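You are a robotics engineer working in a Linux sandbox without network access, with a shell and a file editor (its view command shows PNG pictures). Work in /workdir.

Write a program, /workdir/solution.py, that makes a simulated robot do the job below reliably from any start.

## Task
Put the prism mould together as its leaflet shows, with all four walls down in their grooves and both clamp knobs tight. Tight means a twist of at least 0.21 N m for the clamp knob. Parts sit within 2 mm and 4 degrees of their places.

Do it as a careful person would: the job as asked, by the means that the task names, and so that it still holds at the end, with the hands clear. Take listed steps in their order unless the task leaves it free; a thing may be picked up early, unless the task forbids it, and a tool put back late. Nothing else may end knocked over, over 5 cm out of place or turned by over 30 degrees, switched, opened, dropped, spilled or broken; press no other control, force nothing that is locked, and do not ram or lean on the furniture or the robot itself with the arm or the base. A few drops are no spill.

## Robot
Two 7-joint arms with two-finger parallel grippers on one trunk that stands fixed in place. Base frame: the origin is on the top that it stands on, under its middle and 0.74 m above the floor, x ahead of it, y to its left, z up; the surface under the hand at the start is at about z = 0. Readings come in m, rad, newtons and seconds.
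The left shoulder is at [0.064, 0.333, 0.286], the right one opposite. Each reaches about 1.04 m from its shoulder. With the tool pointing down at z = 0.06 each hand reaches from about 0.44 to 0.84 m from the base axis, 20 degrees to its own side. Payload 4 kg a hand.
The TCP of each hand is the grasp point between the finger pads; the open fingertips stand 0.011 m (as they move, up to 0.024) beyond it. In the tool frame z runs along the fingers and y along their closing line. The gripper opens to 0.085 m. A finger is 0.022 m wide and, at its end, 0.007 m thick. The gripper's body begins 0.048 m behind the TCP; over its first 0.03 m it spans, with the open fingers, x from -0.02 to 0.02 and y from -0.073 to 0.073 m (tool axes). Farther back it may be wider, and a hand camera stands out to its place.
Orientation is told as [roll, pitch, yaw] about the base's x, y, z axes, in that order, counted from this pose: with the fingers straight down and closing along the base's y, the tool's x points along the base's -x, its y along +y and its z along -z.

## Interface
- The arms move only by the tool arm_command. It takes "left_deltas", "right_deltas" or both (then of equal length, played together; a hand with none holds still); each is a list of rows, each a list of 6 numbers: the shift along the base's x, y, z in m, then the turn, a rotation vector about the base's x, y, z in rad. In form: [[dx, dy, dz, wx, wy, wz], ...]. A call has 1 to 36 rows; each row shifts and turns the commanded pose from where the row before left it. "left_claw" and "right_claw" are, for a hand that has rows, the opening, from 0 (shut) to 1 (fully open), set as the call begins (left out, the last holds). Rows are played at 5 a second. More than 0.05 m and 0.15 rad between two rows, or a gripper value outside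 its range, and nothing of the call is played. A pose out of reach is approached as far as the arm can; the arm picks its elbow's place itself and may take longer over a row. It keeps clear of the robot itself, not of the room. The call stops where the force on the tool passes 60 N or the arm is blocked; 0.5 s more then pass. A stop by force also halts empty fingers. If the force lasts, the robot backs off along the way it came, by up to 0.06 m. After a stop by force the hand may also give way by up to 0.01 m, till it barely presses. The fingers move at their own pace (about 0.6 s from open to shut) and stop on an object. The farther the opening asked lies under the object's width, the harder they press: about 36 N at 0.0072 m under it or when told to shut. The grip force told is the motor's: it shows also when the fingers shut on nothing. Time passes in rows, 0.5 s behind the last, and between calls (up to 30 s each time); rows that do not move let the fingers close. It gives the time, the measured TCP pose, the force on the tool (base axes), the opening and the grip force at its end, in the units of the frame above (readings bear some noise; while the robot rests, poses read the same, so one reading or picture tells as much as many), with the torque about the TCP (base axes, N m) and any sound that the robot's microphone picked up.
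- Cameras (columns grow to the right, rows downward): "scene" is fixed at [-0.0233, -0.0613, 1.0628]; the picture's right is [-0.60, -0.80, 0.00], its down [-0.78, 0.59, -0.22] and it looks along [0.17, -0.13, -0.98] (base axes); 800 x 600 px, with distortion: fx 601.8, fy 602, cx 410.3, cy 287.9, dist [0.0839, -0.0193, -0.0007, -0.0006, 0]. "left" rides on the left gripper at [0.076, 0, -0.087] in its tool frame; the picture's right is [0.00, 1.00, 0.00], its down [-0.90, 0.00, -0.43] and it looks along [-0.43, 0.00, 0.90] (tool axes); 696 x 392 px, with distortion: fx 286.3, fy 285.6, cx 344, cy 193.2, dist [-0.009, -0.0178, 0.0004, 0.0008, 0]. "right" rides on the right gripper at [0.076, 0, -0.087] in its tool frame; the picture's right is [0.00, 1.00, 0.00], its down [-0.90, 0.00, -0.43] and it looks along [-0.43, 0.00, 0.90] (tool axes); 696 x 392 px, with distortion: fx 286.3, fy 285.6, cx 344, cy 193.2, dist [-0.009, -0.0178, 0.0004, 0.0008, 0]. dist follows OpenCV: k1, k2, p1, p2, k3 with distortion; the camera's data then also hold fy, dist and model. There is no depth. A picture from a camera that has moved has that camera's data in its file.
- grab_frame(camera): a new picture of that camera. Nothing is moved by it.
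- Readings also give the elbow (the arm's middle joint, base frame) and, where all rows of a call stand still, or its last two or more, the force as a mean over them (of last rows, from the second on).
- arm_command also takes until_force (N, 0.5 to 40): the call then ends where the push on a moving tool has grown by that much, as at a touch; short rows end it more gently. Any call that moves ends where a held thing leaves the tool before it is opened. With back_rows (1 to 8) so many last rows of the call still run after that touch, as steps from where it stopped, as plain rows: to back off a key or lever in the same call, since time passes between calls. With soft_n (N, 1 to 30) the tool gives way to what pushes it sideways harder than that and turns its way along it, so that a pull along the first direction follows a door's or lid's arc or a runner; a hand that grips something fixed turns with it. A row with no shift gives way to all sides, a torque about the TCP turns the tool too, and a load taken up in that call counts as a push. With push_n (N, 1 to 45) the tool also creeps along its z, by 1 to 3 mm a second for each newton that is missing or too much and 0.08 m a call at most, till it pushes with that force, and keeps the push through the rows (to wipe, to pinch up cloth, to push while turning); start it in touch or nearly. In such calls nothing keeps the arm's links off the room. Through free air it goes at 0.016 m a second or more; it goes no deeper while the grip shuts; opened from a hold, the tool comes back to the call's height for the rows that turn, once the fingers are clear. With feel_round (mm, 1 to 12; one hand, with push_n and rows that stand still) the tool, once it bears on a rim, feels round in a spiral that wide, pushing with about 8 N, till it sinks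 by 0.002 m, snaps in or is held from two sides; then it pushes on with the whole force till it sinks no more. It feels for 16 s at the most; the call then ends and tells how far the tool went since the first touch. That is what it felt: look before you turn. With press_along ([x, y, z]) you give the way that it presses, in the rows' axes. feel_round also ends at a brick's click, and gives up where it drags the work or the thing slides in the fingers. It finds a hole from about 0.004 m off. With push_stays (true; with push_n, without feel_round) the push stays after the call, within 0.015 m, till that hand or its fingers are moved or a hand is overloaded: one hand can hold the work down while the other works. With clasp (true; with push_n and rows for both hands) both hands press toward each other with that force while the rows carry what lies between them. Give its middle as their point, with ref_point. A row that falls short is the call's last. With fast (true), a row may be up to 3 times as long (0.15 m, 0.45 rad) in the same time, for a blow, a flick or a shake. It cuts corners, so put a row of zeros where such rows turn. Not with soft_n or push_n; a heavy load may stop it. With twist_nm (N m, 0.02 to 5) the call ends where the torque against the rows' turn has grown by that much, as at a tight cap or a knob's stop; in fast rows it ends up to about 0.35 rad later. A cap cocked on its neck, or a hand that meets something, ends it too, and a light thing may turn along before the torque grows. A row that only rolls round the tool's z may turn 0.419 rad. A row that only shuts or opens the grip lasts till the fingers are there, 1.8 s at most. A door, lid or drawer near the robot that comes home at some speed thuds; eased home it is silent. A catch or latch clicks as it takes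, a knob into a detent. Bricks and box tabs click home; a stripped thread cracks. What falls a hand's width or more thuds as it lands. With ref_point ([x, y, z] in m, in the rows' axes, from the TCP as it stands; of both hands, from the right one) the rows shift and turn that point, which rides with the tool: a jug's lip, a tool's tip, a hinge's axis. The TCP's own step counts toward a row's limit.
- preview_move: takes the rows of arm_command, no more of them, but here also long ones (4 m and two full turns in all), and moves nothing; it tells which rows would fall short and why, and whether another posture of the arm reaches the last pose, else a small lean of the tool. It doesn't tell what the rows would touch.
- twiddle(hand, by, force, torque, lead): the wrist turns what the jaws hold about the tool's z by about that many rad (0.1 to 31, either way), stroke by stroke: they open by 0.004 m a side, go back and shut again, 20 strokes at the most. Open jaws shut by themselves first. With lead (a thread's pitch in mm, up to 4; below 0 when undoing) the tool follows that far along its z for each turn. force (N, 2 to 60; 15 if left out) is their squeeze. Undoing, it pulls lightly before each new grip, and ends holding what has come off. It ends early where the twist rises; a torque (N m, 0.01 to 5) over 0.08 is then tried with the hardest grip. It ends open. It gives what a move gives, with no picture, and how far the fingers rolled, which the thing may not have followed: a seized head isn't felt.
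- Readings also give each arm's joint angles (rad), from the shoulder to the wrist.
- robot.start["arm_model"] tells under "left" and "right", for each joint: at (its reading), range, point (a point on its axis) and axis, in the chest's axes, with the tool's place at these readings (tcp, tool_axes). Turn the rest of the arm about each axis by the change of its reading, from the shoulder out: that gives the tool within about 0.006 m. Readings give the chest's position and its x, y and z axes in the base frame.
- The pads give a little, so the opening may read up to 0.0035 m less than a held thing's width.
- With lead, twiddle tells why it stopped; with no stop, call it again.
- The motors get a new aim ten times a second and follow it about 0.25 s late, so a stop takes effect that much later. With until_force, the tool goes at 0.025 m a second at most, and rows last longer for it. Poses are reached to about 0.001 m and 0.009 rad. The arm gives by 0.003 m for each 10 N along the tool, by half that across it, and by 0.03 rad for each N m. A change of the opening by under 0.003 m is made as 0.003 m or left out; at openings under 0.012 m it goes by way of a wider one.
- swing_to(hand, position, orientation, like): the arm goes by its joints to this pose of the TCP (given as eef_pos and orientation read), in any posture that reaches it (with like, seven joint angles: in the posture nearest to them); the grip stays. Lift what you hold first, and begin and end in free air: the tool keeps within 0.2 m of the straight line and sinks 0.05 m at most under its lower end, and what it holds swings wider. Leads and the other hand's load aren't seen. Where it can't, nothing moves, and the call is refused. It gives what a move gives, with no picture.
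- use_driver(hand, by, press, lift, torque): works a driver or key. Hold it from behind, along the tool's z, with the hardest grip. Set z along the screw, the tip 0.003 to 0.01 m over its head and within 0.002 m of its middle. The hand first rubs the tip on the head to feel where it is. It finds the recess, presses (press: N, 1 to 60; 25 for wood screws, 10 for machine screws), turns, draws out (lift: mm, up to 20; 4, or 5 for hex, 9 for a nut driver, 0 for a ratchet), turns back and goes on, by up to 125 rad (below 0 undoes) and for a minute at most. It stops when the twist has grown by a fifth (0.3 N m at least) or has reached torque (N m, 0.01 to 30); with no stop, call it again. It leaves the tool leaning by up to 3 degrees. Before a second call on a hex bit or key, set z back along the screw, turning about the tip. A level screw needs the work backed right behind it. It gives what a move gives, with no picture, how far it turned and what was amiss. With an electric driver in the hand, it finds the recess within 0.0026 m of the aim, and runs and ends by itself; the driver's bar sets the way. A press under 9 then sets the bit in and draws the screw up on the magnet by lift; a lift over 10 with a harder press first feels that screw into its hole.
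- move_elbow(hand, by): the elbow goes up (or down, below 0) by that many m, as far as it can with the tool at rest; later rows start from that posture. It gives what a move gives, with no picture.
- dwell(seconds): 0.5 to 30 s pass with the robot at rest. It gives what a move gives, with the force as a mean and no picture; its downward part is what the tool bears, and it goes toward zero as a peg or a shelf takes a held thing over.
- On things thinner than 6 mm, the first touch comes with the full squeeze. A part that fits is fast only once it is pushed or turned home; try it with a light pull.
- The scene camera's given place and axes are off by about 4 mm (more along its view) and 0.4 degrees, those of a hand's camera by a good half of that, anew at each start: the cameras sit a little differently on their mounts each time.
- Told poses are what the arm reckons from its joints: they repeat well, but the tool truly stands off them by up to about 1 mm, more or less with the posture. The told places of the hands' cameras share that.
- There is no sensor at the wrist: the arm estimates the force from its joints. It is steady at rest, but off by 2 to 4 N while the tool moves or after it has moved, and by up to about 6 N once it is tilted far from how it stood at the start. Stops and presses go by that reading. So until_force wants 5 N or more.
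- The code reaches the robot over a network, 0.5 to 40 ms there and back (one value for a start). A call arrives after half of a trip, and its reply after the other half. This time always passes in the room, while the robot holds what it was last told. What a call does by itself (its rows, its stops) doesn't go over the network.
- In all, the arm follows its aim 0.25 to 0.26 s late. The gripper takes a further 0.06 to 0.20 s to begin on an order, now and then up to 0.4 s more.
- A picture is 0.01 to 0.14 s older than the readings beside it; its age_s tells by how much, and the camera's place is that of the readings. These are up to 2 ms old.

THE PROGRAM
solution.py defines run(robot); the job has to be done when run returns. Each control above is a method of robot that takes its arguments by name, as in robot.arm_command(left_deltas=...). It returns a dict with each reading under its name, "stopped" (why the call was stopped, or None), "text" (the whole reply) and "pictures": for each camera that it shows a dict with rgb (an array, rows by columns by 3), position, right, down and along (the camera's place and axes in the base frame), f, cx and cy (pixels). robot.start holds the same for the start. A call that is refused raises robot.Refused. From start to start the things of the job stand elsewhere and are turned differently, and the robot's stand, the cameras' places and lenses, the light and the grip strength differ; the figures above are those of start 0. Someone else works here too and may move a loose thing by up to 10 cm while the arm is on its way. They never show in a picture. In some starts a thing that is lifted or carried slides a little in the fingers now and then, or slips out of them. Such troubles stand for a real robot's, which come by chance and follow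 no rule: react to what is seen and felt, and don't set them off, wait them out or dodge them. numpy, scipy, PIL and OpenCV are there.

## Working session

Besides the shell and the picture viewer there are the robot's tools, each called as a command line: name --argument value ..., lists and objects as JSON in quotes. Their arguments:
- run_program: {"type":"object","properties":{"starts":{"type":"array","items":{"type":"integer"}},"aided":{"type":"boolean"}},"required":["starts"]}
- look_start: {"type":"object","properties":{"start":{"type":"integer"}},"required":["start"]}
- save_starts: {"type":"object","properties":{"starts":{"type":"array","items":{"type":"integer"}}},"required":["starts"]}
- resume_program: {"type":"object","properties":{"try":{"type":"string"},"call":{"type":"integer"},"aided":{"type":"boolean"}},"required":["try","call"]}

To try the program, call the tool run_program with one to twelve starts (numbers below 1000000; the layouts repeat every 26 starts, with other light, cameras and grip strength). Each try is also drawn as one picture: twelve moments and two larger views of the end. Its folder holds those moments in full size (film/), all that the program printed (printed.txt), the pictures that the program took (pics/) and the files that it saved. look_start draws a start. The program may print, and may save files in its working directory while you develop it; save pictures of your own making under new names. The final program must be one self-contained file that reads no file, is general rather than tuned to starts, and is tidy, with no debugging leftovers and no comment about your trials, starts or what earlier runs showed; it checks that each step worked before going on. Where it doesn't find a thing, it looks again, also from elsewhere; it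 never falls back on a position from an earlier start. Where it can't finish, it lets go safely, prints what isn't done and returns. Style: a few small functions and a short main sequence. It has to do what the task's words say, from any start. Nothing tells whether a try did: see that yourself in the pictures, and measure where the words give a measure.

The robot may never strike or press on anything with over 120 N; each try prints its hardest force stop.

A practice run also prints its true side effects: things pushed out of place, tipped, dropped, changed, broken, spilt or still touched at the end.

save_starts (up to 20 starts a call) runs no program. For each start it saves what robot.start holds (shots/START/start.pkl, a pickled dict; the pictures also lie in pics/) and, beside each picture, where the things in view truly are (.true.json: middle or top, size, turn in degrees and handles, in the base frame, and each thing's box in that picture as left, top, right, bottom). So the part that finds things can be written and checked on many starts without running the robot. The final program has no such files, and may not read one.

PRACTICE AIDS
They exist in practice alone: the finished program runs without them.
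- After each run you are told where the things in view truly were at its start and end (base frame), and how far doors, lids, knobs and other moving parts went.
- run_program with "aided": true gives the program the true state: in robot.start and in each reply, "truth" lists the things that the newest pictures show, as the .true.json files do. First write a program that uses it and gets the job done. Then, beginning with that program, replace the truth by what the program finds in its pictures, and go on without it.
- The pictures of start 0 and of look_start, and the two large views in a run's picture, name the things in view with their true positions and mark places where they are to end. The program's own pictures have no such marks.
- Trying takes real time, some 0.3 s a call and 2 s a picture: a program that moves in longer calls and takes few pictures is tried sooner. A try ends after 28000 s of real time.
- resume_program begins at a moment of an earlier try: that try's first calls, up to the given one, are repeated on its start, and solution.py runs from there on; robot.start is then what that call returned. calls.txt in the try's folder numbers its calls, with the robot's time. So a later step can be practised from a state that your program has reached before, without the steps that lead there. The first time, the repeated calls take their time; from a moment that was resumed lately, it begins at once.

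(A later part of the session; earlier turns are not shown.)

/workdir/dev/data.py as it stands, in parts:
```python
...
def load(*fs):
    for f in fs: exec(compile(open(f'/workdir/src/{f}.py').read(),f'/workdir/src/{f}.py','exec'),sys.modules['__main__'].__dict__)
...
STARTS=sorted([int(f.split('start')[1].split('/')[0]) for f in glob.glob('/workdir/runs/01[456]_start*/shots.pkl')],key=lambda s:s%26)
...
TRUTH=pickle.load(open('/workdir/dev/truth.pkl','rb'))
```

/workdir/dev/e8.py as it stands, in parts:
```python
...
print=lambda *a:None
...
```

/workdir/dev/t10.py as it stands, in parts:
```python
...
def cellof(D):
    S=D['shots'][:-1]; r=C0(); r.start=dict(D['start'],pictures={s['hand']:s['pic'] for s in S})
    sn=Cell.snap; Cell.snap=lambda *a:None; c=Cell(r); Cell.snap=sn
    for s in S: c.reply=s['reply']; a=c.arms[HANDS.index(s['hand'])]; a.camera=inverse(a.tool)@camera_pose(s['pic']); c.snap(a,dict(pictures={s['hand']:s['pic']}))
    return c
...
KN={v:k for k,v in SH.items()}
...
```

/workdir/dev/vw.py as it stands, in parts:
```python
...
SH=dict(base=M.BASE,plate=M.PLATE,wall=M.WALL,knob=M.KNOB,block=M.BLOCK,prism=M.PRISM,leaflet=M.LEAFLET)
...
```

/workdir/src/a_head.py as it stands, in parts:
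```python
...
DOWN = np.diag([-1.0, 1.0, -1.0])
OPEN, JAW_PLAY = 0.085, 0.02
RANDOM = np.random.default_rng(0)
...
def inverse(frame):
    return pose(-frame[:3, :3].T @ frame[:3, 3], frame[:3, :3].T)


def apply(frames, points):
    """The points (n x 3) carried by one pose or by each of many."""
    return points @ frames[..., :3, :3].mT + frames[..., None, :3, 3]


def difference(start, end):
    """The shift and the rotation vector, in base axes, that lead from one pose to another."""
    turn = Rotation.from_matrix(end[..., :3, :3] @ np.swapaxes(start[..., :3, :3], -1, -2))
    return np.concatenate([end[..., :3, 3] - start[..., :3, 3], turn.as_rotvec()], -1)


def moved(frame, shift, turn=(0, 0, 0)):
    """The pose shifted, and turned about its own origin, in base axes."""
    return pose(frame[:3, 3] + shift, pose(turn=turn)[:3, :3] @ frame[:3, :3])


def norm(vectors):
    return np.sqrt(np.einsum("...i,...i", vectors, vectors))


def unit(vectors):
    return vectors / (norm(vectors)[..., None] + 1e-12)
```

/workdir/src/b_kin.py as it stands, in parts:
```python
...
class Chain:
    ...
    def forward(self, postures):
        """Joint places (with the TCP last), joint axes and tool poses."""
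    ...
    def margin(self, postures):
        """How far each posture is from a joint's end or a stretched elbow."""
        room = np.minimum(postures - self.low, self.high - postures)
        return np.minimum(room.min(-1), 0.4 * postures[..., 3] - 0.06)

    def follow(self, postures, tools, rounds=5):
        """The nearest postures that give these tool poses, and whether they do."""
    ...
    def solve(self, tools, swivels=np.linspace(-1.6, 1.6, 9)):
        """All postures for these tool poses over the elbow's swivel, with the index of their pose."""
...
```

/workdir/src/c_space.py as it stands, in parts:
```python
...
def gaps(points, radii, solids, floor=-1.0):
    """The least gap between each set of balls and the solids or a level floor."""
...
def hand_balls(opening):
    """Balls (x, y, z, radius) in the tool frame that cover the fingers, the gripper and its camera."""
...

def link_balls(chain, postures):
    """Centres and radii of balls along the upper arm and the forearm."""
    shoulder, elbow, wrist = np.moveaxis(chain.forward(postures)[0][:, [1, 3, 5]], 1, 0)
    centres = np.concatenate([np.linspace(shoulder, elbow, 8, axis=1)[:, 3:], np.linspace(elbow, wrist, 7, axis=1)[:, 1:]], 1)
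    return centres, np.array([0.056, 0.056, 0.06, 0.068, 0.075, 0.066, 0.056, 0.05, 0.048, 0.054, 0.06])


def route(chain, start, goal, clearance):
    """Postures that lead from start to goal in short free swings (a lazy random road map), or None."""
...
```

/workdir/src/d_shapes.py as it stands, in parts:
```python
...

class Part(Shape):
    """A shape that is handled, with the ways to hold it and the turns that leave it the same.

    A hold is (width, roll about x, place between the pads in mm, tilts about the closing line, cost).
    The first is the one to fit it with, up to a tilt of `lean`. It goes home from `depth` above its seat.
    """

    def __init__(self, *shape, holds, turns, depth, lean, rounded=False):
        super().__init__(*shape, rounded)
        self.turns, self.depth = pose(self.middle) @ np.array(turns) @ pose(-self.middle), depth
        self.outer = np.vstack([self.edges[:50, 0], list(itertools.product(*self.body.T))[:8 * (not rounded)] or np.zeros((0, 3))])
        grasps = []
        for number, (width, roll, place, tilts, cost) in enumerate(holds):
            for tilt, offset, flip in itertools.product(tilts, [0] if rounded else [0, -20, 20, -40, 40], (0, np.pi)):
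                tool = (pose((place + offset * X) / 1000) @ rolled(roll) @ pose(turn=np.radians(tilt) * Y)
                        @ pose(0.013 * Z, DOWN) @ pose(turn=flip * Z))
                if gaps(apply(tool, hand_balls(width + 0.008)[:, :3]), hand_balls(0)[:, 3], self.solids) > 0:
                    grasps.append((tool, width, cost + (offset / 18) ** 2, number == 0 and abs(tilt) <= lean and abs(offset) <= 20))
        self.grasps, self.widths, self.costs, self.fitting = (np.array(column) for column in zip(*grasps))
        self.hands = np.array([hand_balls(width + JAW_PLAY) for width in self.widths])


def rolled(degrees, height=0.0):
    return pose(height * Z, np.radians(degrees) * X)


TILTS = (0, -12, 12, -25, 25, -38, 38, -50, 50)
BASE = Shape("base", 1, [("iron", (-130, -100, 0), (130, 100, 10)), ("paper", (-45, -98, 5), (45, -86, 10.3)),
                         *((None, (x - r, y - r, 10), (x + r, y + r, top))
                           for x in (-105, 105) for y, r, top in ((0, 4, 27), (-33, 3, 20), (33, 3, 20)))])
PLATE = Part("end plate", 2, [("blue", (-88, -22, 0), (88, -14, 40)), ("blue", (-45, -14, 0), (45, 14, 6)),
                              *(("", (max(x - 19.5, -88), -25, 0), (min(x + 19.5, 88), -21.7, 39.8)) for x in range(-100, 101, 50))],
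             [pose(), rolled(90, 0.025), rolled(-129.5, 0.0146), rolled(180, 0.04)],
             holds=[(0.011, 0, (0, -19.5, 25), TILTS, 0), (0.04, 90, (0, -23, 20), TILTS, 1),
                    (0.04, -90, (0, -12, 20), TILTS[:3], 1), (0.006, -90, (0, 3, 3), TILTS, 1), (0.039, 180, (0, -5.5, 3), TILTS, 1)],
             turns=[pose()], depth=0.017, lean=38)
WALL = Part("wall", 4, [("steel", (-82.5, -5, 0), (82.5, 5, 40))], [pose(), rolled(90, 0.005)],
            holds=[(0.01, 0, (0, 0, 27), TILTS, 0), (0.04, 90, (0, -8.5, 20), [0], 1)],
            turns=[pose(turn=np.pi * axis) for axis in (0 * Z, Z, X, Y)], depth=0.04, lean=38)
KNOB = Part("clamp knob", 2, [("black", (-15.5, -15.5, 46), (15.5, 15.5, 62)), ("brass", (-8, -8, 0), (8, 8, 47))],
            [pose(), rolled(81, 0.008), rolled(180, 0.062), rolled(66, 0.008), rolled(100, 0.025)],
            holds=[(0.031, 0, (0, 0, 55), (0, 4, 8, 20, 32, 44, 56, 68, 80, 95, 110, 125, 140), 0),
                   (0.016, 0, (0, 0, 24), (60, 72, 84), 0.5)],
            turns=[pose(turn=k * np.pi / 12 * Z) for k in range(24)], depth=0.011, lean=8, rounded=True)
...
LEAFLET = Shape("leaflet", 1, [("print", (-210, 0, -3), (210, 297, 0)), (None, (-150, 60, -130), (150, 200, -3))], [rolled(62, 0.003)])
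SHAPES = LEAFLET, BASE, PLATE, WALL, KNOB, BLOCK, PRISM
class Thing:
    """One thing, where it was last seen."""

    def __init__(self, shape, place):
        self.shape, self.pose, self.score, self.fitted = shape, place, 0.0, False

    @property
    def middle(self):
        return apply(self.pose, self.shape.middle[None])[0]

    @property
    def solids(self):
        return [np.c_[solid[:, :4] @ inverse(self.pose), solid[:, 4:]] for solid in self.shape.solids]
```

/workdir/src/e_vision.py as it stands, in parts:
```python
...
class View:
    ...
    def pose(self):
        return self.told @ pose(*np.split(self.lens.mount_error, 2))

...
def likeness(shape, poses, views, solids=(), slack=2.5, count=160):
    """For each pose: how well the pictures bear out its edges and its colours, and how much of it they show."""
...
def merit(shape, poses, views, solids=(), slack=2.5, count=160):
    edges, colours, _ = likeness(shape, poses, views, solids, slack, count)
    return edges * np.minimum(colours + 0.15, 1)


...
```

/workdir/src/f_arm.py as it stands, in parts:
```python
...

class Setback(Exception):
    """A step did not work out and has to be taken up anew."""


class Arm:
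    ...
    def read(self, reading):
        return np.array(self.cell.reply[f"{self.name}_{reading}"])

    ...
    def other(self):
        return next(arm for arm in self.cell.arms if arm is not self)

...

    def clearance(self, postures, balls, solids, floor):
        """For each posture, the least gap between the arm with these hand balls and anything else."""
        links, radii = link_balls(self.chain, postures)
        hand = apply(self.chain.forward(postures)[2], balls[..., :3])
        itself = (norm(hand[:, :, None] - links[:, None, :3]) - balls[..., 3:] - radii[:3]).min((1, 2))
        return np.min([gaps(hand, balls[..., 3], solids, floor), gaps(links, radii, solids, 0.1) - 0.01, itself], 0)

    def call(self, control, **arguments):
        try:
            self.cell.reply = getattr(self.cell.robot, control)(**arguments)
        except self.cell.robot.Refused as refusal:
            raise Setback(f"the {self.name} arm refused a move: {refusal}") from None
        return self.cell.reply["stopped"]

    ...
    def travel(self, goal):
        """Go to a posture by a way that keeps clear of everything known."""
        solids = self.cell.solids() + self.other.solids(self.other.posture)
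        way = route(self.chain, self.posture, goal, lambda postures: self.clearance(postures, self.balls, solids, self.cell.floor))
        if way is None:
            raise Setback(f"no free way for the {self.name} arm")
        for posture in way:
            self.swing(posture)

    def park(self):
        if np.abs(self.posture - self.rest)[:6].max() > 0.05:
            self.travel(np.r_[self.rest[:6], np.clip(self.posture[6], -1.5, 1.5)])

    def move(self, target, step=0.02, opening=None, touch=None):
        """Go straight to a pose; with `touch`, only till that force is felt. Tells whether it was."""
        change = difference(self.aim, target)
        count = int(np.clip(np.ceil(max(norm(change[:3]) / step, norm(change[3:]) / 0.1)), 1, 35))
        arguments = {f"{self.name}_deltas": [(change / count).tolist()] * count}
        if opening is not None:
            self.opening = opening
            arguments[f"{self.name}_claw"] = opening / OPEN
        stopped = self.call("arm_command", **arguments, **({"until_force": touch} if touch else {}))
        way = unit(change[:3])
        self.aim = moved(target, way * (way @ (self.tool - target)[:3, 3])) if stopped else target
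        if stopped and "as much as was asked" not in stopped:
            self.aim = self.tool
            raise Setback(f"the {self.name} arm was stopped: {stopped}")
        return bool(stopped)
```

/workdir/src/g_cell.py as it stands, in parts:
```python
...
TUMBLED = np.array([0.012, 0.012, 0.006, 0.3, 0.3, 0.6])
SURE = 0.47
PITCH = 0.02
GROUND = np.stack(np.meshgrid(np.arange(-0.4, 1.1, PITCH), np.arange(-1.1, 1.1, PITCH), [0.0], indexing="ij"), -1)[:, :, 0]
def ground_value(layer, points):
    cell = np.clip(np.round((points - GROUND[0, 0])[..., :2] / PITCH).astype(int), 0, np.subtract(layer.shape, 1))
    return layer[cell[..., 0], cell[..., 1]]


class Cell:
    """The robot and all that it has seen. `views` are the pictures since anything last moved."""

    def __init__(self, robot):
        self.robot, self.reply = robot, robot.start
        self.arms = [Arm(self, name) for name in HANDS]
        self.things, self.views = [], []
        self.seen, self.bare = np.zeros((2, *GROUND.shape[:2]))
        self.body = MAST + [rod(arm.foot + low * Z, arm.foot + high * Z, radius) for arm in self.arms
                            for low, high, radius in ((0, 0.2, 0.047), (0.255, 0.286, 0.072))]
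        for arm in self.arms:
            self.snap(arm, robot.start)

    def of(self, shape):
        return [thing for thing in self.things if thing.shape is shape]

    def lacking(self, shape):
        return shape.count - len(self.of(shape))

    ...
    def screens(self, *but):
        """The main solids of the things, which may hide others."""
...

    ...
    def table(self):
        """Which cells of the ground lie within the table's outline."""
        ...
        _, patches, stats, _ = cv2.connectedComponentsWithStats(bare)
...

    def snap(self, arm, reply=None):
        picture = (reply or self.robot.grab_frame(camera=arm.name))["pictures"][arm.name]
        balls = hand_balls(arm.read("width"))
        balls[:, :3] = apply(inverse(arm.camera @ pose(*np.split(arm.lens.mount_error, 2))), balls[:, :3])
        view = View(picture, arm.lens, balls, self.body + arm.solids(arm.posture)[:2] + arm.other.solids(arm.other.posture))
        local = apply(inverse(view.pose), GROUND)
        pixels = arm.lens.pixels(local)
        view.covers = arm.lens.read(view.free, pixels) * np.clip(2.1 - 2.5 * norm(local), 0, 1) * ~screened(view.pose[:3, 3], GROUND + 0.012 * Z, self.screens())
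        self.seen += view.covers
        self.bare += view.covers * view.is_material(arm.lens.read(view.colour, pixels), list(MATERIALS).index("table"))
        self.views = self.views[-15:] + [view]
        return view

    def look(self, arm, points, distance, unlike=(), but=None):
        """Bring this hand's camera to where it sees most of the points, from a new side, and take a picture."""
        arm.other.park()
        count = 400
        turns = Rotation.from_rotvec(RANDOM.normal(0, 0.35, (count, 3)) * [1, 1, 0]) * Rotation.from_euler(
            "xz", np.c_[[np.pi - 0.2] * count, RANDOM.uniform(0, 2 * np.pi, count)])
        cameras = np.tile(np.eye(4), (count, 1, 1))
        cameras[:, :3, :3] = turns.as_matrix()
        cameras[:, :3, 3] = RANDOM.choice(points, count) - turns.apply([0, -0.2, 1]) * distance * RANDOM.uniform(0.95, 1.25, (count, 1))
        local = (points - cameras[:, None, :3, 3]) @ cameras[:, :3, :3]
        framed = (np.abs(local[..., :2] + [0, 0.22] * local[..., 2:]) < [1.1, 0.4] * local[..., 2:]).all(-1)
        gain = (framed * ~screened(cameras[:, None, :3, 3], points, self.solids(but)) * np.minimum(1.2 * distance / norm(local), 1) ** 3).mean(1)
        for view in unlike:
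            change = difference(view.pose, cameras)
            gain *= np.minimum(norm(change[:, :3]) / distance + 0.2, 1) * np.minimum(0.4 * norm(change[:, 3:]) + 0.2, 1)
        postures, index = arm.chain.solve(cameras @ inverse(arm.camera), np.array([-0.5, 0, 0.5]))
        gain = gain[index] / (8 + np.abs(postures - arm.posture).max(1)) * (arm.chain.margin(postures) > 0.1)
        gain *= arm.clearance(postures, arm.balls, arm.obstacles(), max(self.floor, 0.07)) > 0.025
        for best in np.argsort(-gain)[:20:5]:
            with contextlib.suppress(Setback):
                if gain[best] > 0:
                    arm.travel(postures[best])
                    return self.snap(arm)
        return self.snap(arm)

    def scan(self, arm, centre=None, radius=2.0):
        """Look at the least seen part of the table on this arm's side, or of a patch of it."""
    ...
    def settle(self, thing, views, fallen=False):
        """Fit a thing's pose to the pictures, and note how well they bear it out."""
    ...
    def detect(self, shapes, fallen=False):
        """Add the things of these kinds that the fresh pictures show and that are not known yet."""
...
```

```bash
cd /workdir && python3 - <<'P'
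s=open('src/d_shapes.py').read()
a=s.index('class Part(Shape):'); b=s.index('def rolled')
s=s[:a]+'''class Grasps:
    """Ways to hold a part: the tool's pose in the part's frame, the width, a cost, and whether it can be fitted so."""

    def __init__(self, entries):
        self.tools, self.widths, self.costs, self.fitting = (np.array(column) for column in zip(*entries))
        self.hands = np.array([np.vstack([hand_balls(width), hand_balls(width + JAW_PLAY)]) for width in self.widths])


class Part(Shape):
    """A shape that is handled, with the turns that leave it the same and the depth over which it goes home.

    A hold is (width, attitude, place between the pads in mm, tilts about the closing line, cost).
    The first is the one to fit it with, up to a tilt of `lean`.
    """

    def __init__(self, *shape, holds, turns, depth, lean, rounded=False):
        super().__init__(*shape, rounded)
        self.turns, self.depth = pose(self.middle) @ np.array(turns) @ pose(-self.middle), depth
        self.outer = np.vstack([self.edges[:50, 0], *([] if rounded else itertools.product(*self.body.T))])
        entries = []
        for number, (width, attitude, place, tilts, cost) in enumerate(holds):
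            for tilt, offset, flip in itertools.product(tilts, [0] if rounded else [0, -20, 20, -40, 40], (0, np.pi)):
                tool = (pose((place + offset * X) / 1000) @ attitude @ pose(turn=np.radians(tilt) * Y)
                        @ pose(0.013 * Z, DOWN) @ pose(turn=flip * Z))
                if gaps(apply(tool, hand_balls(width + 0.008)[:, :3]), hand_balls(0)[:, 3], self.solids) > 0:
                    entries.append((tool, width, cost + (offset / 14) ** 2, number == 0 and abs(tilt) <= lean and abs(offset) <= 20))
        self.grasps = Grasps(entries)


'''+s[b:]
s=s.replace('''holds=[(0.011, 0, (0, -19.5, 25), TILTS, 0), (0.04, 90, (0, -23, 20), TILTS, 1),
                    (0.04, -90, (0, -12, 20), TILTS[:3], 1), (0.006, -90, (0, 3, 3), TILTS, 1), (0.039, 180, (0, -5.5, 3), TILTS, 1)],''',
'''holds=[(0.011, pose(), (0, -19.5, 25), TILTS, 0), (0.04, rolled(90), (0, -23, 20), TILTS, 1),
                    (0.04, rolled(-90), (0, -12, 20), TILTS[:3], 1), (0.006, rolled(-90), (0, 3, 3), TILTS, 1),
                    (0.039, rolled(180), (0, -5.5, 3), TILTS, 1)],''')
s=s.replace("holds=[(0.01, 0, (0, 0, 27), TILTS, 0), (0.04, 90, (0, -8.5, 20), [0], 1)]","holds=[(0.01, pose(), (0, 0, 27), TILTS, 0), (0.04, rolled(90), (0, -7, 20), [0], 1)]")
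s=s.replace('''holds=[(0.031, 0, (0, 0, 55), (0, 4, 8, 20, 32, 44, 56, 68, 80, 95, 110, 125, 140), 0),
                   (0.016, 0, (0, 0, 24), (60, 72, 84), 0.5)],''','''holds=[(0.031, pose(), (0, 0, 55), (0, 2, 4, 6), 0),
                   (0.031, pose(), (2, 0, 55), (32, 44, 56, 68, 80, 95, 110, 125, 140), 0),
                   (0.016, pose(), (4, 0, 24), (60, 72, 84, 96), 1),
                   (0.062, pose(turn=np.pi / 2 * Z) @ rolled(90), (5, 0, 31), [0], 3)],''')
open('src/d_shapes.py','w').write(s)

s=open('src/f_arm.py').read()
a=s.index('    def clearance('); b=s.index('    def call(')
s=s[:a]+'''    def obstacles(self, *but):
        """All that the arm must keep clear of, with the other one parked."""
        return self.cell.solids(*but) + self.other.solids(self.other.rest)

    def clearance(self, postures, balls, solids, aloft=True):
        """For each posture, the least gap between the arm with these hand balls and anything else."""
        links, radii = link_balls(self.chain, postures)
        hand = apply(self.chain.forward(postures)[2], balls[..., :3])
        itself = (norm(hand[:, :, None] - links[:, None, :3]) - balls[..., 3:] - radii[:3]).min((1, 2))
        floor = ground_value(self.cell.floor, hand) if aloft else 0
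        return np.min([gaps(hand, balls[..., 3], solids, floor), gaps(links, radii, solids, 0.1) - 0.01, itself], 0)

    def way_out(self, posture, balls, solids, rise=0.012):
        """The shifts that lead the hand from a posture up into the open, and the posture at their end."""
        tool, shifts = self.chain.forward(posture)[2], [rise * Z]
        for _ in range(3):
            postures, tools = np.tile(posture, (len(ESCAPES), 1)), np.repeat(tool, len(ESCAPES), 0)
            harm = 0.03 * norm(ESCAPES[:, :2])
            for share in np.linspace(0, 1, 9):
                tools[:, :3, 3] = tool[0, :3, 3] + shifts[-1] + share * ESCAPES
                postures, exact = self.chain.follow(postures, tools)
                harm += (np.maximum(0.008 - self.clearance(postures, balls, solids, False), 0) + ~exact
                         + 0.1 * np.maximum(0.04 - self.chain.margin(postures), 0))
            room = self.clearance(postures, balls, solids)
            best = np.argmin(harm + 0.2 * np.maximum(0.025 - room, 0))
            posture, shifts = postures[best], shifts + [shifts[-1] + ESCAPES[best]]
            if room[best] > 0.012:
                break
        return shifts[not shifts[1][:2].any():], posture

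'''+s[b:]
s=s.replace("self.clearance(postures, self.balls, solids, self.cell.floor))","self.clearance(postures, self.balls, solids))")
s=s.replace('''class Setback(''','''ESCAPES = np.array([(0, 0, 0.075)] + [(aside * np.cos(angle), aside * np.sin(angle), up) for angle in np.arange(12) * np.pi / 6
                                      for aside, up in ((0.03, 0.075), (0.07, 0.07), (0.1, 0.03), (0.13, 0.005))])


class Setback(''')
s=s[:s.index('    def move(')]+'''    def move(self, target, step=0.02, touch=None):
        """Go straight to a pose; with `touch`, only till that force is felt. Tells whether it was."""
        change = difference(self.aim, target)
        count = int(np.clip(np.ceil(max(norm(change[:3]) / step, norm(change[3:]) / 0.1)), 1, 36))
        rows = {f"{self.name}_deltas": [(change / count).tolist()] * count}
        stopped = self.call("arm_command", **rows, **({"until_force": touch} if touch else {}))
        way = unit(change[:3])
        self.aim = moved(target, way * (way @ (self.tool - target)[:3, 3])) if stopped else target
        astray = np.any(np.abs(difference(self.aim, self.tool)) > np.repeat([0.005, 0.04], 3))
        if astray or stopped and "as much as was asked" not in stopped:
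            self.aim = self.tool
            raise Setback(f"the {self.name} arm was stopped: {stopped or 'it fell short'}")
        return bool(stopped)

    def grip(self, opening):
        self.opening = min(opening, OPEN)
        self.call("arm_command", **{f"{self.name}_deltas": [[0] * 6] * 3, f"{self.name}_claw": self.opening / OPEN})

    def enter(self, target, shifts):
        """Go to a pose backward along its way out, feeling for anything in the way."""
        for shift in [*shifts[::-1], 0 * Z]:
            if self.move(moved(target, shift), touch=10):
                raise Setback(f"the {self.name} hand met something on its way")

    def withdraw(self):
        """Lift the hand into the open."""
        solids, start = self.cell.solids() + self.other.solids(self.other.posture), self.aim
        if self.clearance(self.posture, self.balls, solids) < 0.012:
            rise = self.load.thing.shape.depth + 0.006 if self.load and self.load.sunk else 0.012
            for shift in self.way_out(self.posture, self.balls, solids, rise)[0]:
                self.move(moved(start, shift), 0.015)
'''
open('src/f_arm.py','w').write(s)

s=open('src/g_cell.py').read()
a=s.index('    @property\n    def floor'); b=s.index('    @property\n    def table')
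s=s[:a]+s[b:]
s=s.replace('''        self.seen, self.bare = np.zeros((2, *GROUND.shape[:2]))
''','''        self.seen, self.bare = np.zeros((2, *GROUND.shape[:2]))
        self.floor = np.full(self.seen.shape, HIGH_FLOOR)
''').replace("SURE = 0.47","SURE = 0.47\nLOW_FLOOR, HIGH_FLOOR = 0.055, 0.28")
s=s.replace('''`views` are the pictures since anything last moved."""''','''

    `views` are the pictures since anything last moved; `floor` maps the height over which the hands travel.
    """''').replace("seen. \n","seen.\n")
s=s.replace('''        picture = (reply or self.robot''','''        if reply is None:
            arm.call("dwell", seconds=0.5)
        picture = (reply or self.robot''')
s=s.replace("arm.obstacles(), max(self.floor, 0.07)) > 0.025","arm.obstacles()) > 0.03")
s+='''
    def confirm(self, thing, arm):
        """Take a picture and fit the thing to it; forget the thing if it is not there."""
        view = self.snap(arm)
        if likeness(thing.shape, thing.pose[None], [view], self.screens(thing))[2] < 0.15:
            return
        agreeing = [old for old in self.views[:-1] if merit(thing.shape, thing.pose[None], [old], self.screens(thing)) > SURE]
        before = thing.middle
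        if self.settle(thing, [view], thing.tumbled).score < 0.8 * SURE:
            self.things.remove(thing)
            self.views, self.last_seen = [view], before
            raise Setback(f"the {thing.shape.name} is not where it was")
        if thing.shape.rounded and norm(thing.middle - before) < 0.008:
            self.settle(thing, agreeing + [view])

    def locate_base(self, views, lenses=()):
        """The base's pose as these pictures show it, free of the arm's own error in their posture."""
        base = self.of(BASE)[0]
        seen = fit(BASE, base.pose, views, STANDING, self.screens(base), (6, 3, 2, 2), lenses)
        base.pose = pose(seen[:3, 3] * [1, 1, 0], np.arctan2(seen[1, 0], seen[0, 0]) * Z)
        return seen

    def calibrate(self, arm):
        """Find how the camera sits on the hand, from pictures of the base with the wrist rolled three ways."""
        arm.other.park()
        middle = self.of(BASE)[0].middle
        leans = RANDOM.normal(0, 0.2, (60, 3)) * [1, 1, 0]
        postures, index = arm.chain.solve([pose(middle, lean) @ pose(0.12 * Z, DOWN) for lean in leans])
        postures[:, 6] = np.copysign(2.1, arm.posture[6])
        room = arm.clearance(postures, swept(arm.balls), arm.obstacles())
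        cost = 5 * norm(leans[index]) + awkwardness(arm, postures) + 200 * np.maximum(0.03 - room, 0)
        arm.travel(postures[cost.argmin()])
        views, roll = [self.snap(arm)], -np.copysign(2.1, arm.posture[6]) * arm.chain.forward(arm.posture)[1][0, 6]
        for _ in range(2):
            arm.move(moved(arm.aim, 0 * Z, roll))
            views.append(self.snap(arm))
        for _ in range(2):
            self.locate_base(views, [arm.lens])

    def survey(self):
        """Look the table over from high up, set both cameras by the base, and find the things."""
        for arm in self.arms:
            arm.move(moved(arm.aim, (HIGH_FLOOR + 0.08 - arm.aim[2, 3]) * Z), 0.04)
        for _ in range(3):
            if self.lacking(BASE) or self.lacking(LEAFLET):
                self.sweep()
                self.detect([LEAFLET, BASE])
        if self.lacking(BASE) or self.lacking(LEAFLET):
            raise Setback("the base or the leaflet was not found")
        self.floor[cv2.dilate(self.table, np.ones((11, 11))) > 0] = LOW_FLOOR
        for arm in self.arms:
            self.calibrate(arm)
        self.detect(SHAPES)

    def sweep(self):
        for arm in self.arms[::-1]:
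            for _ in range(4):
                self.scan(arm)

    def loose(self, shape):
        return [thing for thing in self.of(shape) if not thing.fitted]

    def search(self, shape):
        """Look for a missing part: around the place where one was last seen, then farther and farther off."""
        known = len(self.of(shape))
        self.detect([shape], True)
        for radius in (0.12, 0.15, 0.3, 0.3, 2, 2):
            if len(self.of(shape)) > known:
                break
            if radius < 1 and self.last_seen is not None:
                self.scan(min(self.arms, key=lambda arm: abs(norm(self.last_seen - arm.foot) - 0.5)), self.last_seen, radius)
                self.detect([shape], True)
            elif radius > 1:
                self.sweep()
                self.detect([shape], True)
'''
s=s.replace("self.things, self.views = [], []","self.things, self.views, self.last_seen = [], [], None").replace("SURE = 0.47","STANDING = np.array([0.003, 0.003, 0.0006, 0.0015, 0.0015, 0.02])\nSURE = 0.47")
open('src/g_cell.py','w').write(s)

s=open('src/d_shapes.py').read()
s=s.replace('''    @property
    def solids(self):''','''    @property
    def tumbled(self):
        """Whether it is not known to lie flat on the table."""
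        return not np.isclose(self.shape.rests[:2, 2], self.pose[2], atol=0.002).all(1).any()

    @property
    def solids(self):''')
open('src/d_shapes.py','w').write(s)
s=open('src/c_space.py').read()
s=s.replace('''def link_balls(''','''def swept(balls):
    """Balls that cover the room which these take up in a full roll of the wrist."""
    rings = np.unique(np.c_[norm(balls[:, :2]), 0 * balls[:, 1], balls[:, 2:]].round(4), axis=0)
    return np.vstack([rings @ pose(turn=k * np.pi / 8 * Z) for k in range(16)])


def link_balls(''')
open('src/c_space.py','w').write(s)
P
cat > src/h_plan.py <<'P'


# ---------------------------------------------------------------- choosing arm, grasp and destination

def awkwardness(arm, postures):
    """A cost for postures that are near a joint's end, twisted, or far from the present one."""
    return (0.08 / (arm.chain.margin(postures) + 0.01) + 0.5 * postures[:, 2] ** 2 + 0.15 * postures[:, 4] ** 2
            + 0.15 * np.abs(postures - arm.posture).max(1))


def holds(cell, thing, frame, grasps, wanted):
    """For each arm and each wanted grasp: the cost of holding the thing so at this place, and the posture."""
    costs, chosen = np.full((2, len(grasps.tools)), np.inf), np.zeros((2, len(grasps.tools), 7))
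    for side, arm in enumerate(cell.arms):
        numbers, solids = np.flatnonzero(wanted[side]), arm.obstacles(thing)
        tools = ((frame @ thing.shape.turns)[:, None] @ grasps.tools[numbers]).reshape(-1, 4, 4)
        numbers = np.resize(numbers, len(tools))[tools[:, 2, 2] < -0.3]
        postures, index = arm.chain.solve(tools[tools[:, 2, 2] < -0.3], np.linspace(-1.2, 1.2, 5))
        if not len(index):
            continue
        numbers, tools = numbers[index], arm.chain.forward(postures)[2]
        room = arm.clearance(postures, grasps.hands[numbers], solids, False)
        raised, liftable = arm.chain.follow(postures, pose((thing.shape.depth + 0.01) * Z) @ tools)
        cost = 8 * (1 + tools[:, 2, 2]) + 0.012 / np.maximum(room, 1e-6) + awkwardness(arm, postures)
        cost[(room < 0.0012) | ~liftable | (arm.chain.margin(raised) < 0.01)] = np.inf
        order = np.argsort(-cost)
        costs[side, numbers[order]], chosen[side, numbers[order]] = cost[order], postures[order]
    return costs, chosen


def stations(cell, thing, seat):
    """Poses on the bare table in which the thing can be set down to be grasped anew, the handiest first."""
    places = GROUND[cv2.erode(np.uint8(cell.bare > 0.6 * cell.seen + 0.05), np.ones((5, 5))) > 0]
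    room = gaps(places[:, None], 0, cell.solids(thing)) - thing.shape.body[1, 0]
    unhandy = np.min([np.abs(norm(places - arm.foot) - 0.55) for arm in cell.arms], 0)
    cost = norm(places - thing.middle) + norm(places - seat[:3, 3]) + 2 * unhandy + 4 * np.maximum(0.1 - room, 0)
    cost[room < 0.04] = np.inf
    for count in range(10):
        place = places[cost.argmin()]
        cost[norm(places - place) < 0.09] += 1
        yield pose(place, RANDOM.uniform(0, 2 * np.pi) * Z) @ thing.shape.rests[int(count % 3 == 2 and thing.shape.rounded)]


def best_transfer(cell, thing, seat, grasps, taking):
    """The cheapest way to bring a thing to its seat or nearer to that, given the costs of taking it.

    Gives the cost, the arm and grasp by their numbers, where to put the thing, and the posture there.
    """
    own, takable = thing.shape.grasps, np.isfinite(taking)
    putting, postures = holds(cell, thing, seat, grasps, takable & grasps.fitting)
    options = [(taking + putting, seat, postures)]
    if options[0][0].min() > 20 and takable.any():
        fitting = holds(cell, thing, seat, own, [own.fitting] * 2)[0] + own.costs
        for station in stations(cell, thing, seat):
            putting, postures = holds(cell, thing, station, grasps, takable)
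            onward = holds(cell, thing, station, own, np.isfinite(fitting))[0] + fitting
            options.append((taking + putting + 8 + min(onward.min(), 60), station, postures))
            if sum(option[0].min() < 60 for option in options) > 3:
                break
    costs, place, postures = min(options, key=lambda option: option[0].min())
    choice = np.unravel_index(costs.argmin(), costs.shape)
    return costs[choice], choice, place, postures[choice]


def best_pick(cell, part, seat):
    """The loose part of this kind that is easiest to fit: with the arm, the grasp's number and the posture."""
    options = []
    for thing in cell.loose(part):
        taking, postures = holds(cell, thing, thing.pose, part.grasps, [part.grasps.widths] * 2)
        cost, (side, number), *_ = best_transfer(cell, thing, seat, part.grasps, taking + part.grasps.costs)
        options.append((cost + 5 * thing.failures, cell.arms[side], thing, number, postures[side, number]))
    cost, *pick = min(options, key=lambda option: option[0], default=[np.inf])
    if cost == np.inf:
        raise Setback(f"no {part.name} can be reached")
    return pick
P
sed -i 's/self.shape, self.pose, self.score, self.fitted = shape, place, 0.0, False/self.shape, self.pose = shape, place\n        self.score, self.failures, self.fitted = 0.0, 0, False/' src/d_shapes.py
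cat > dev/t16.py <<'P'
from vw import *
args=sys.argv[1:]; sys.argv=sys.argv[:1]; exec(open('t10.py').read()); load('h_plan')
R={**pickle.load(open('det0.pkl','rb')),**pickle.load(open('det1.pkl','rb'))}
SEATS=[(PLATE,pose((-.105,0,.01),np.pi/2*Z)),(PLATE,pose((.105,0,.01),-np.pi/2*Z))]+[(WALL,pose((0,y,.01))) for y in(.075,.025,-.025,-.075)]+[(KNOB,pose((x,0,.016))) for x in(-.105,.105)]
for s in (STARTS[int(args[0])::2] if len(args)==1 else map(int,args[1:])):
    t0=time.time(); c=cellof(survey(s)); c.things=[Thing(SH[k],T) for k,T in R[s][0] if k in('knob','leaflet','block')]+[Thing(SH[k],T) for k,T in TRUTH[s%26] if k not in('knob','leaflet','block')]
    c.floor[cv2.dilate(c.table,np.ones((11,11)))>0]=LOW_FLOOR; out=[]
    for a in c.arms: c.reply[a.name+'_joint angles']=a.rest
    for part,S in SEATS:
        S=c.of(BASE)[0].pose@S
        for it in range(4):
            try: arm,th,n,q=best_pick(c,part,S)
            except Setback as e: out.append('FAIL '+KN[part]+str([t.middle.round(2).tolist() for t in c.loose(part)])); break
            g=part.grasps; sh,hov=arm.way_out(q,g.hands[n],arm.obstacles()); T=arm.chain.forward(q)[2][0]
            ok=route(arm.chain,arm.rest,hov,lambda p:arm.clearance(p,g.hands[n],arm.obstacles())) is not None
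            c.things.remove(th); G=Grasps([(g.tools[n],g.widths[n],0,g.fitting[n])]); tk=np.where([[a is arm] for a in c.arms],0,np.inf)
            cost,ch,place,q2=best_transfer(c,th,S,G,tk); T2=arm.chain.forward(q2)[2][0]
            balls=np.vstack([hand_balls(g.widths[n]),np.c_[apply(inverse(g.tools[n]),part.outer),[.003]*len(part.outer)]])
            sh2,h2=arm.way_out(q,balls,arm.obstacles()); sh3,h3=arm.way_out(q2,balls,arm.obstacles(),part.depth+.006)
            w=route(arm.chain,h2,h3,lambda p:arm.clearance(p,balls,arm.obstacles()))
            out.append('%s%s%d>%s%d%s%s%s%s'%(KN[part][0],arm.name[0].upper(),np.degrees(np.arccos(min(1,-T[2,2])))+.5,'s' if place is not S else '',np.degrees(np.arccos(min(1,-T2[2,2])))+.5,'' if g.costs[n]==0 else '(c%.0f)'%g.costs[n],'' if ok else ' NOWAY1',' NOWAY2' if w is None else '','' if len(sh2)==1 else '~%d'%len(sh2)))
            if len(args)>1: print(out[-1],th.middle.round(2),q.round(2),q2.round(2),np.round(sh,2).tolist(),np.round(sh2,2).tolist(),arm.clearance(q,g.hands[n],arm.obstacles(),False))
            th.pose=place; c.things.append(th)
            if place is S: th.fitted=True; break
    print(s,s%26,round(time.time()-t0),' '.join(out),flush=True)
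P
cd dev; export OMP_NUM_THREADS=1; (timeout 560 python3 t16.py 0 > o0.txt 2>&1 & timeout 560 python3 t16.py 1 > o1.txt 2>&1; wait); cat o0.txt o1.txt
```

```text
0 0 23 pR12>12(c2) pR12>s12 pR12>12(c2) wR0>0 wR0>0 wR12>12 wR12>12 kR47>s44~2 kR4>4 kR28>s56 kR6>6
28 2 21 pR12>12(c2) pR12>12(c2) wR0>0 wR0>0 wR0>0 wR0>0 kR40>s32 kR2>2 kR26>s56 kR4>4
30 4 25 pR12>12(c2) pR12>12(c2) wR0>0 wR0>0 wR0>0 wR12>12 kR25>s56 kR2>2 kL37>s56~3 kR4>4
32 6 18 pR12>12(c2) pR12>s12(c8)~2 pR12>12(c2) wR0>0 wR0>0 wR12>12 wR25>25 kR37>s44~2 kR4>4 kR43>s60(c1)~2 kR6>6
34 8 22 pR12>12(c2) pL12>12(c2)~2 wR0>0 wR0>0 wR12>12 wL12>12 kR27>s56 kR0>0 kR51>s32 kR2>2
36 10 24 pR12>12(c2) pR12>12(c2) wR0>0 wR0>0 wR0>0~2 wR12>12 kR57>s44~2 kR0>0 kR18>s68 kR0>0
38 12 50 pR12>12(c2) pR12>12(c2) wR0>0 wR0>0 wR12>12~2 wL25>25 kL41>s44 NOWAY1 kR4>4 kL8>s17(c3) NOWAY2~2 kR25>s56 kR4>4
40 14 29 pR12>12(c2) pR12>12(c2) wR0>0 wR0>0 wR0>0 wR25>25(c2) kR26>s56 NOWAY2 kR2>2 kR11>s9(c3) kR21>s60(c1) kR2>2
42 16 27 pR12>12(c2) pR12>12(c2) wL0>0 wL0>0 wL0>0 wL25>25 kR40>s32 NOWAY1 kR4>4 kR27>s56~2 kR2>2
44 18 14 pR12>12(c2) pR12>12(c2) wR0>0 wR12>12 wL0>0~2 FAIL wall[[0.02, -0.09, 0.02]] kR27>s56 kR6>6 kR41>s56 kR6>6
46 20 17 pR12>12(c2) pR12>12(c2) wR0>0 wR0>0 wR12>12 wR12>12 kR26>s56 kR2>2 kR28>s56 kR6>6
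48 22 32 pR12>12(c2) pL12>12(c2) NOWAY1 NOWAY2~2 wR0>0 wL0>0 wL12>12 FAIL wall[[0.86, -0.13, 0.02]] kR23>s56 kR0>0 kR13>s9(c3) kR37>s44 kR2>2
51 25 39 pR12>12(c2) pR12>12(c2) wR0>0 wR0>0 wR0>0 wR25>25 kL18>s68~2 kR4>4 kL15>s20 NOWAY2~2 kL19>s68 NOWAY1 NOWAY2~2 kR4>4
1 1 51 pR12>12(c2) pL12>12(c2)~2 wR12>12 wL12>12 wL0>0 wR25>25(c2)~2 kR37>s60(c1) NOWAY2 kR6>6~2 kR14>s14 kR37>s44 NOWAY1 NOWAY2 kR4>4~2
29 3 23 pR12>12(c2) pR12>12(c2) wL0>0 wL0>0 wR12>12 wL12>12 kR22>s44 kL2>2 kR24>s60(c1) kR2>2
31 5 32 pR12>12(c2) pR12>s12(c8) pR12>12(c2) wR0>0 wR0>0 wR0>0 wR0>0 kR20>s56 kR2>2 kR4>s9(c3) kL37>s44 kR4>4
7 7 26 pR12>12(c2) pL12>12(c2)~2 wR0>0 wR0>0 wR0>0 wR0>0 kR39>s44~2 kR2>2 kR8>s9(c3) kR37>s44~2 kR4>4
35 9 19 pR12>12(c2) pR12>12(c2) wR0>0 wR0>0 wR12>12 wR12>12(c2)~2 kR27>s56 kR2>2 kR40>s56 kR6>6
37 11 22 pR12>12(c2) pR12>12(c2) wR0>0 wR0>0~2 wL0>0 wL12>12 kR28>s56 kL0>0 kR39>s44~2 kR2>2
13 13 23 pR12>12(c2) pR12>12(c2) wR12>12~2 wL12>12~2 wL25>25(c2) NOWAY1 NOWAY2~3 FAIL wall[[-0.1, -0.02, 0.02]] kR24>s56 kR2>2 kR39>s60(c1) kR4>4
41 15 18 pR12>12(c2) pR0>0(c2) wR0>0 wR0>0 wR0>0 wR12>12 kL49>s32~2 kR2>2 kR39>s44 kR4>4
43 17 16 pR12>12(c2) pR12>12(c2) wR0>0 wL0>0 wR12>12 wL25>25 kL36>s44~2 kL4>4 kR26>s56 kR2>2
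45 19 18 pR12>12(c2) pR12>12(c2) wR0>0~2 wR0>0 wR0>0 wR0>0 kR41>s32 kR0>0 kR39>s44~2 kR2>2
47 21 19 pR12>12(c2) pR12>s12 pR12>12(c2) wR0>0 wR0>0 wR12>12 wR25>25 kR49>s32 kR2>2 kR26>s56 kR6>6
49 23 14 pR12>12(c2) pR12>12(c2) wR0>0 wR0>0 wR12>12 wR25>25 kR40>s60(c1) kR4>4 kR19>s68 kR6>6
```

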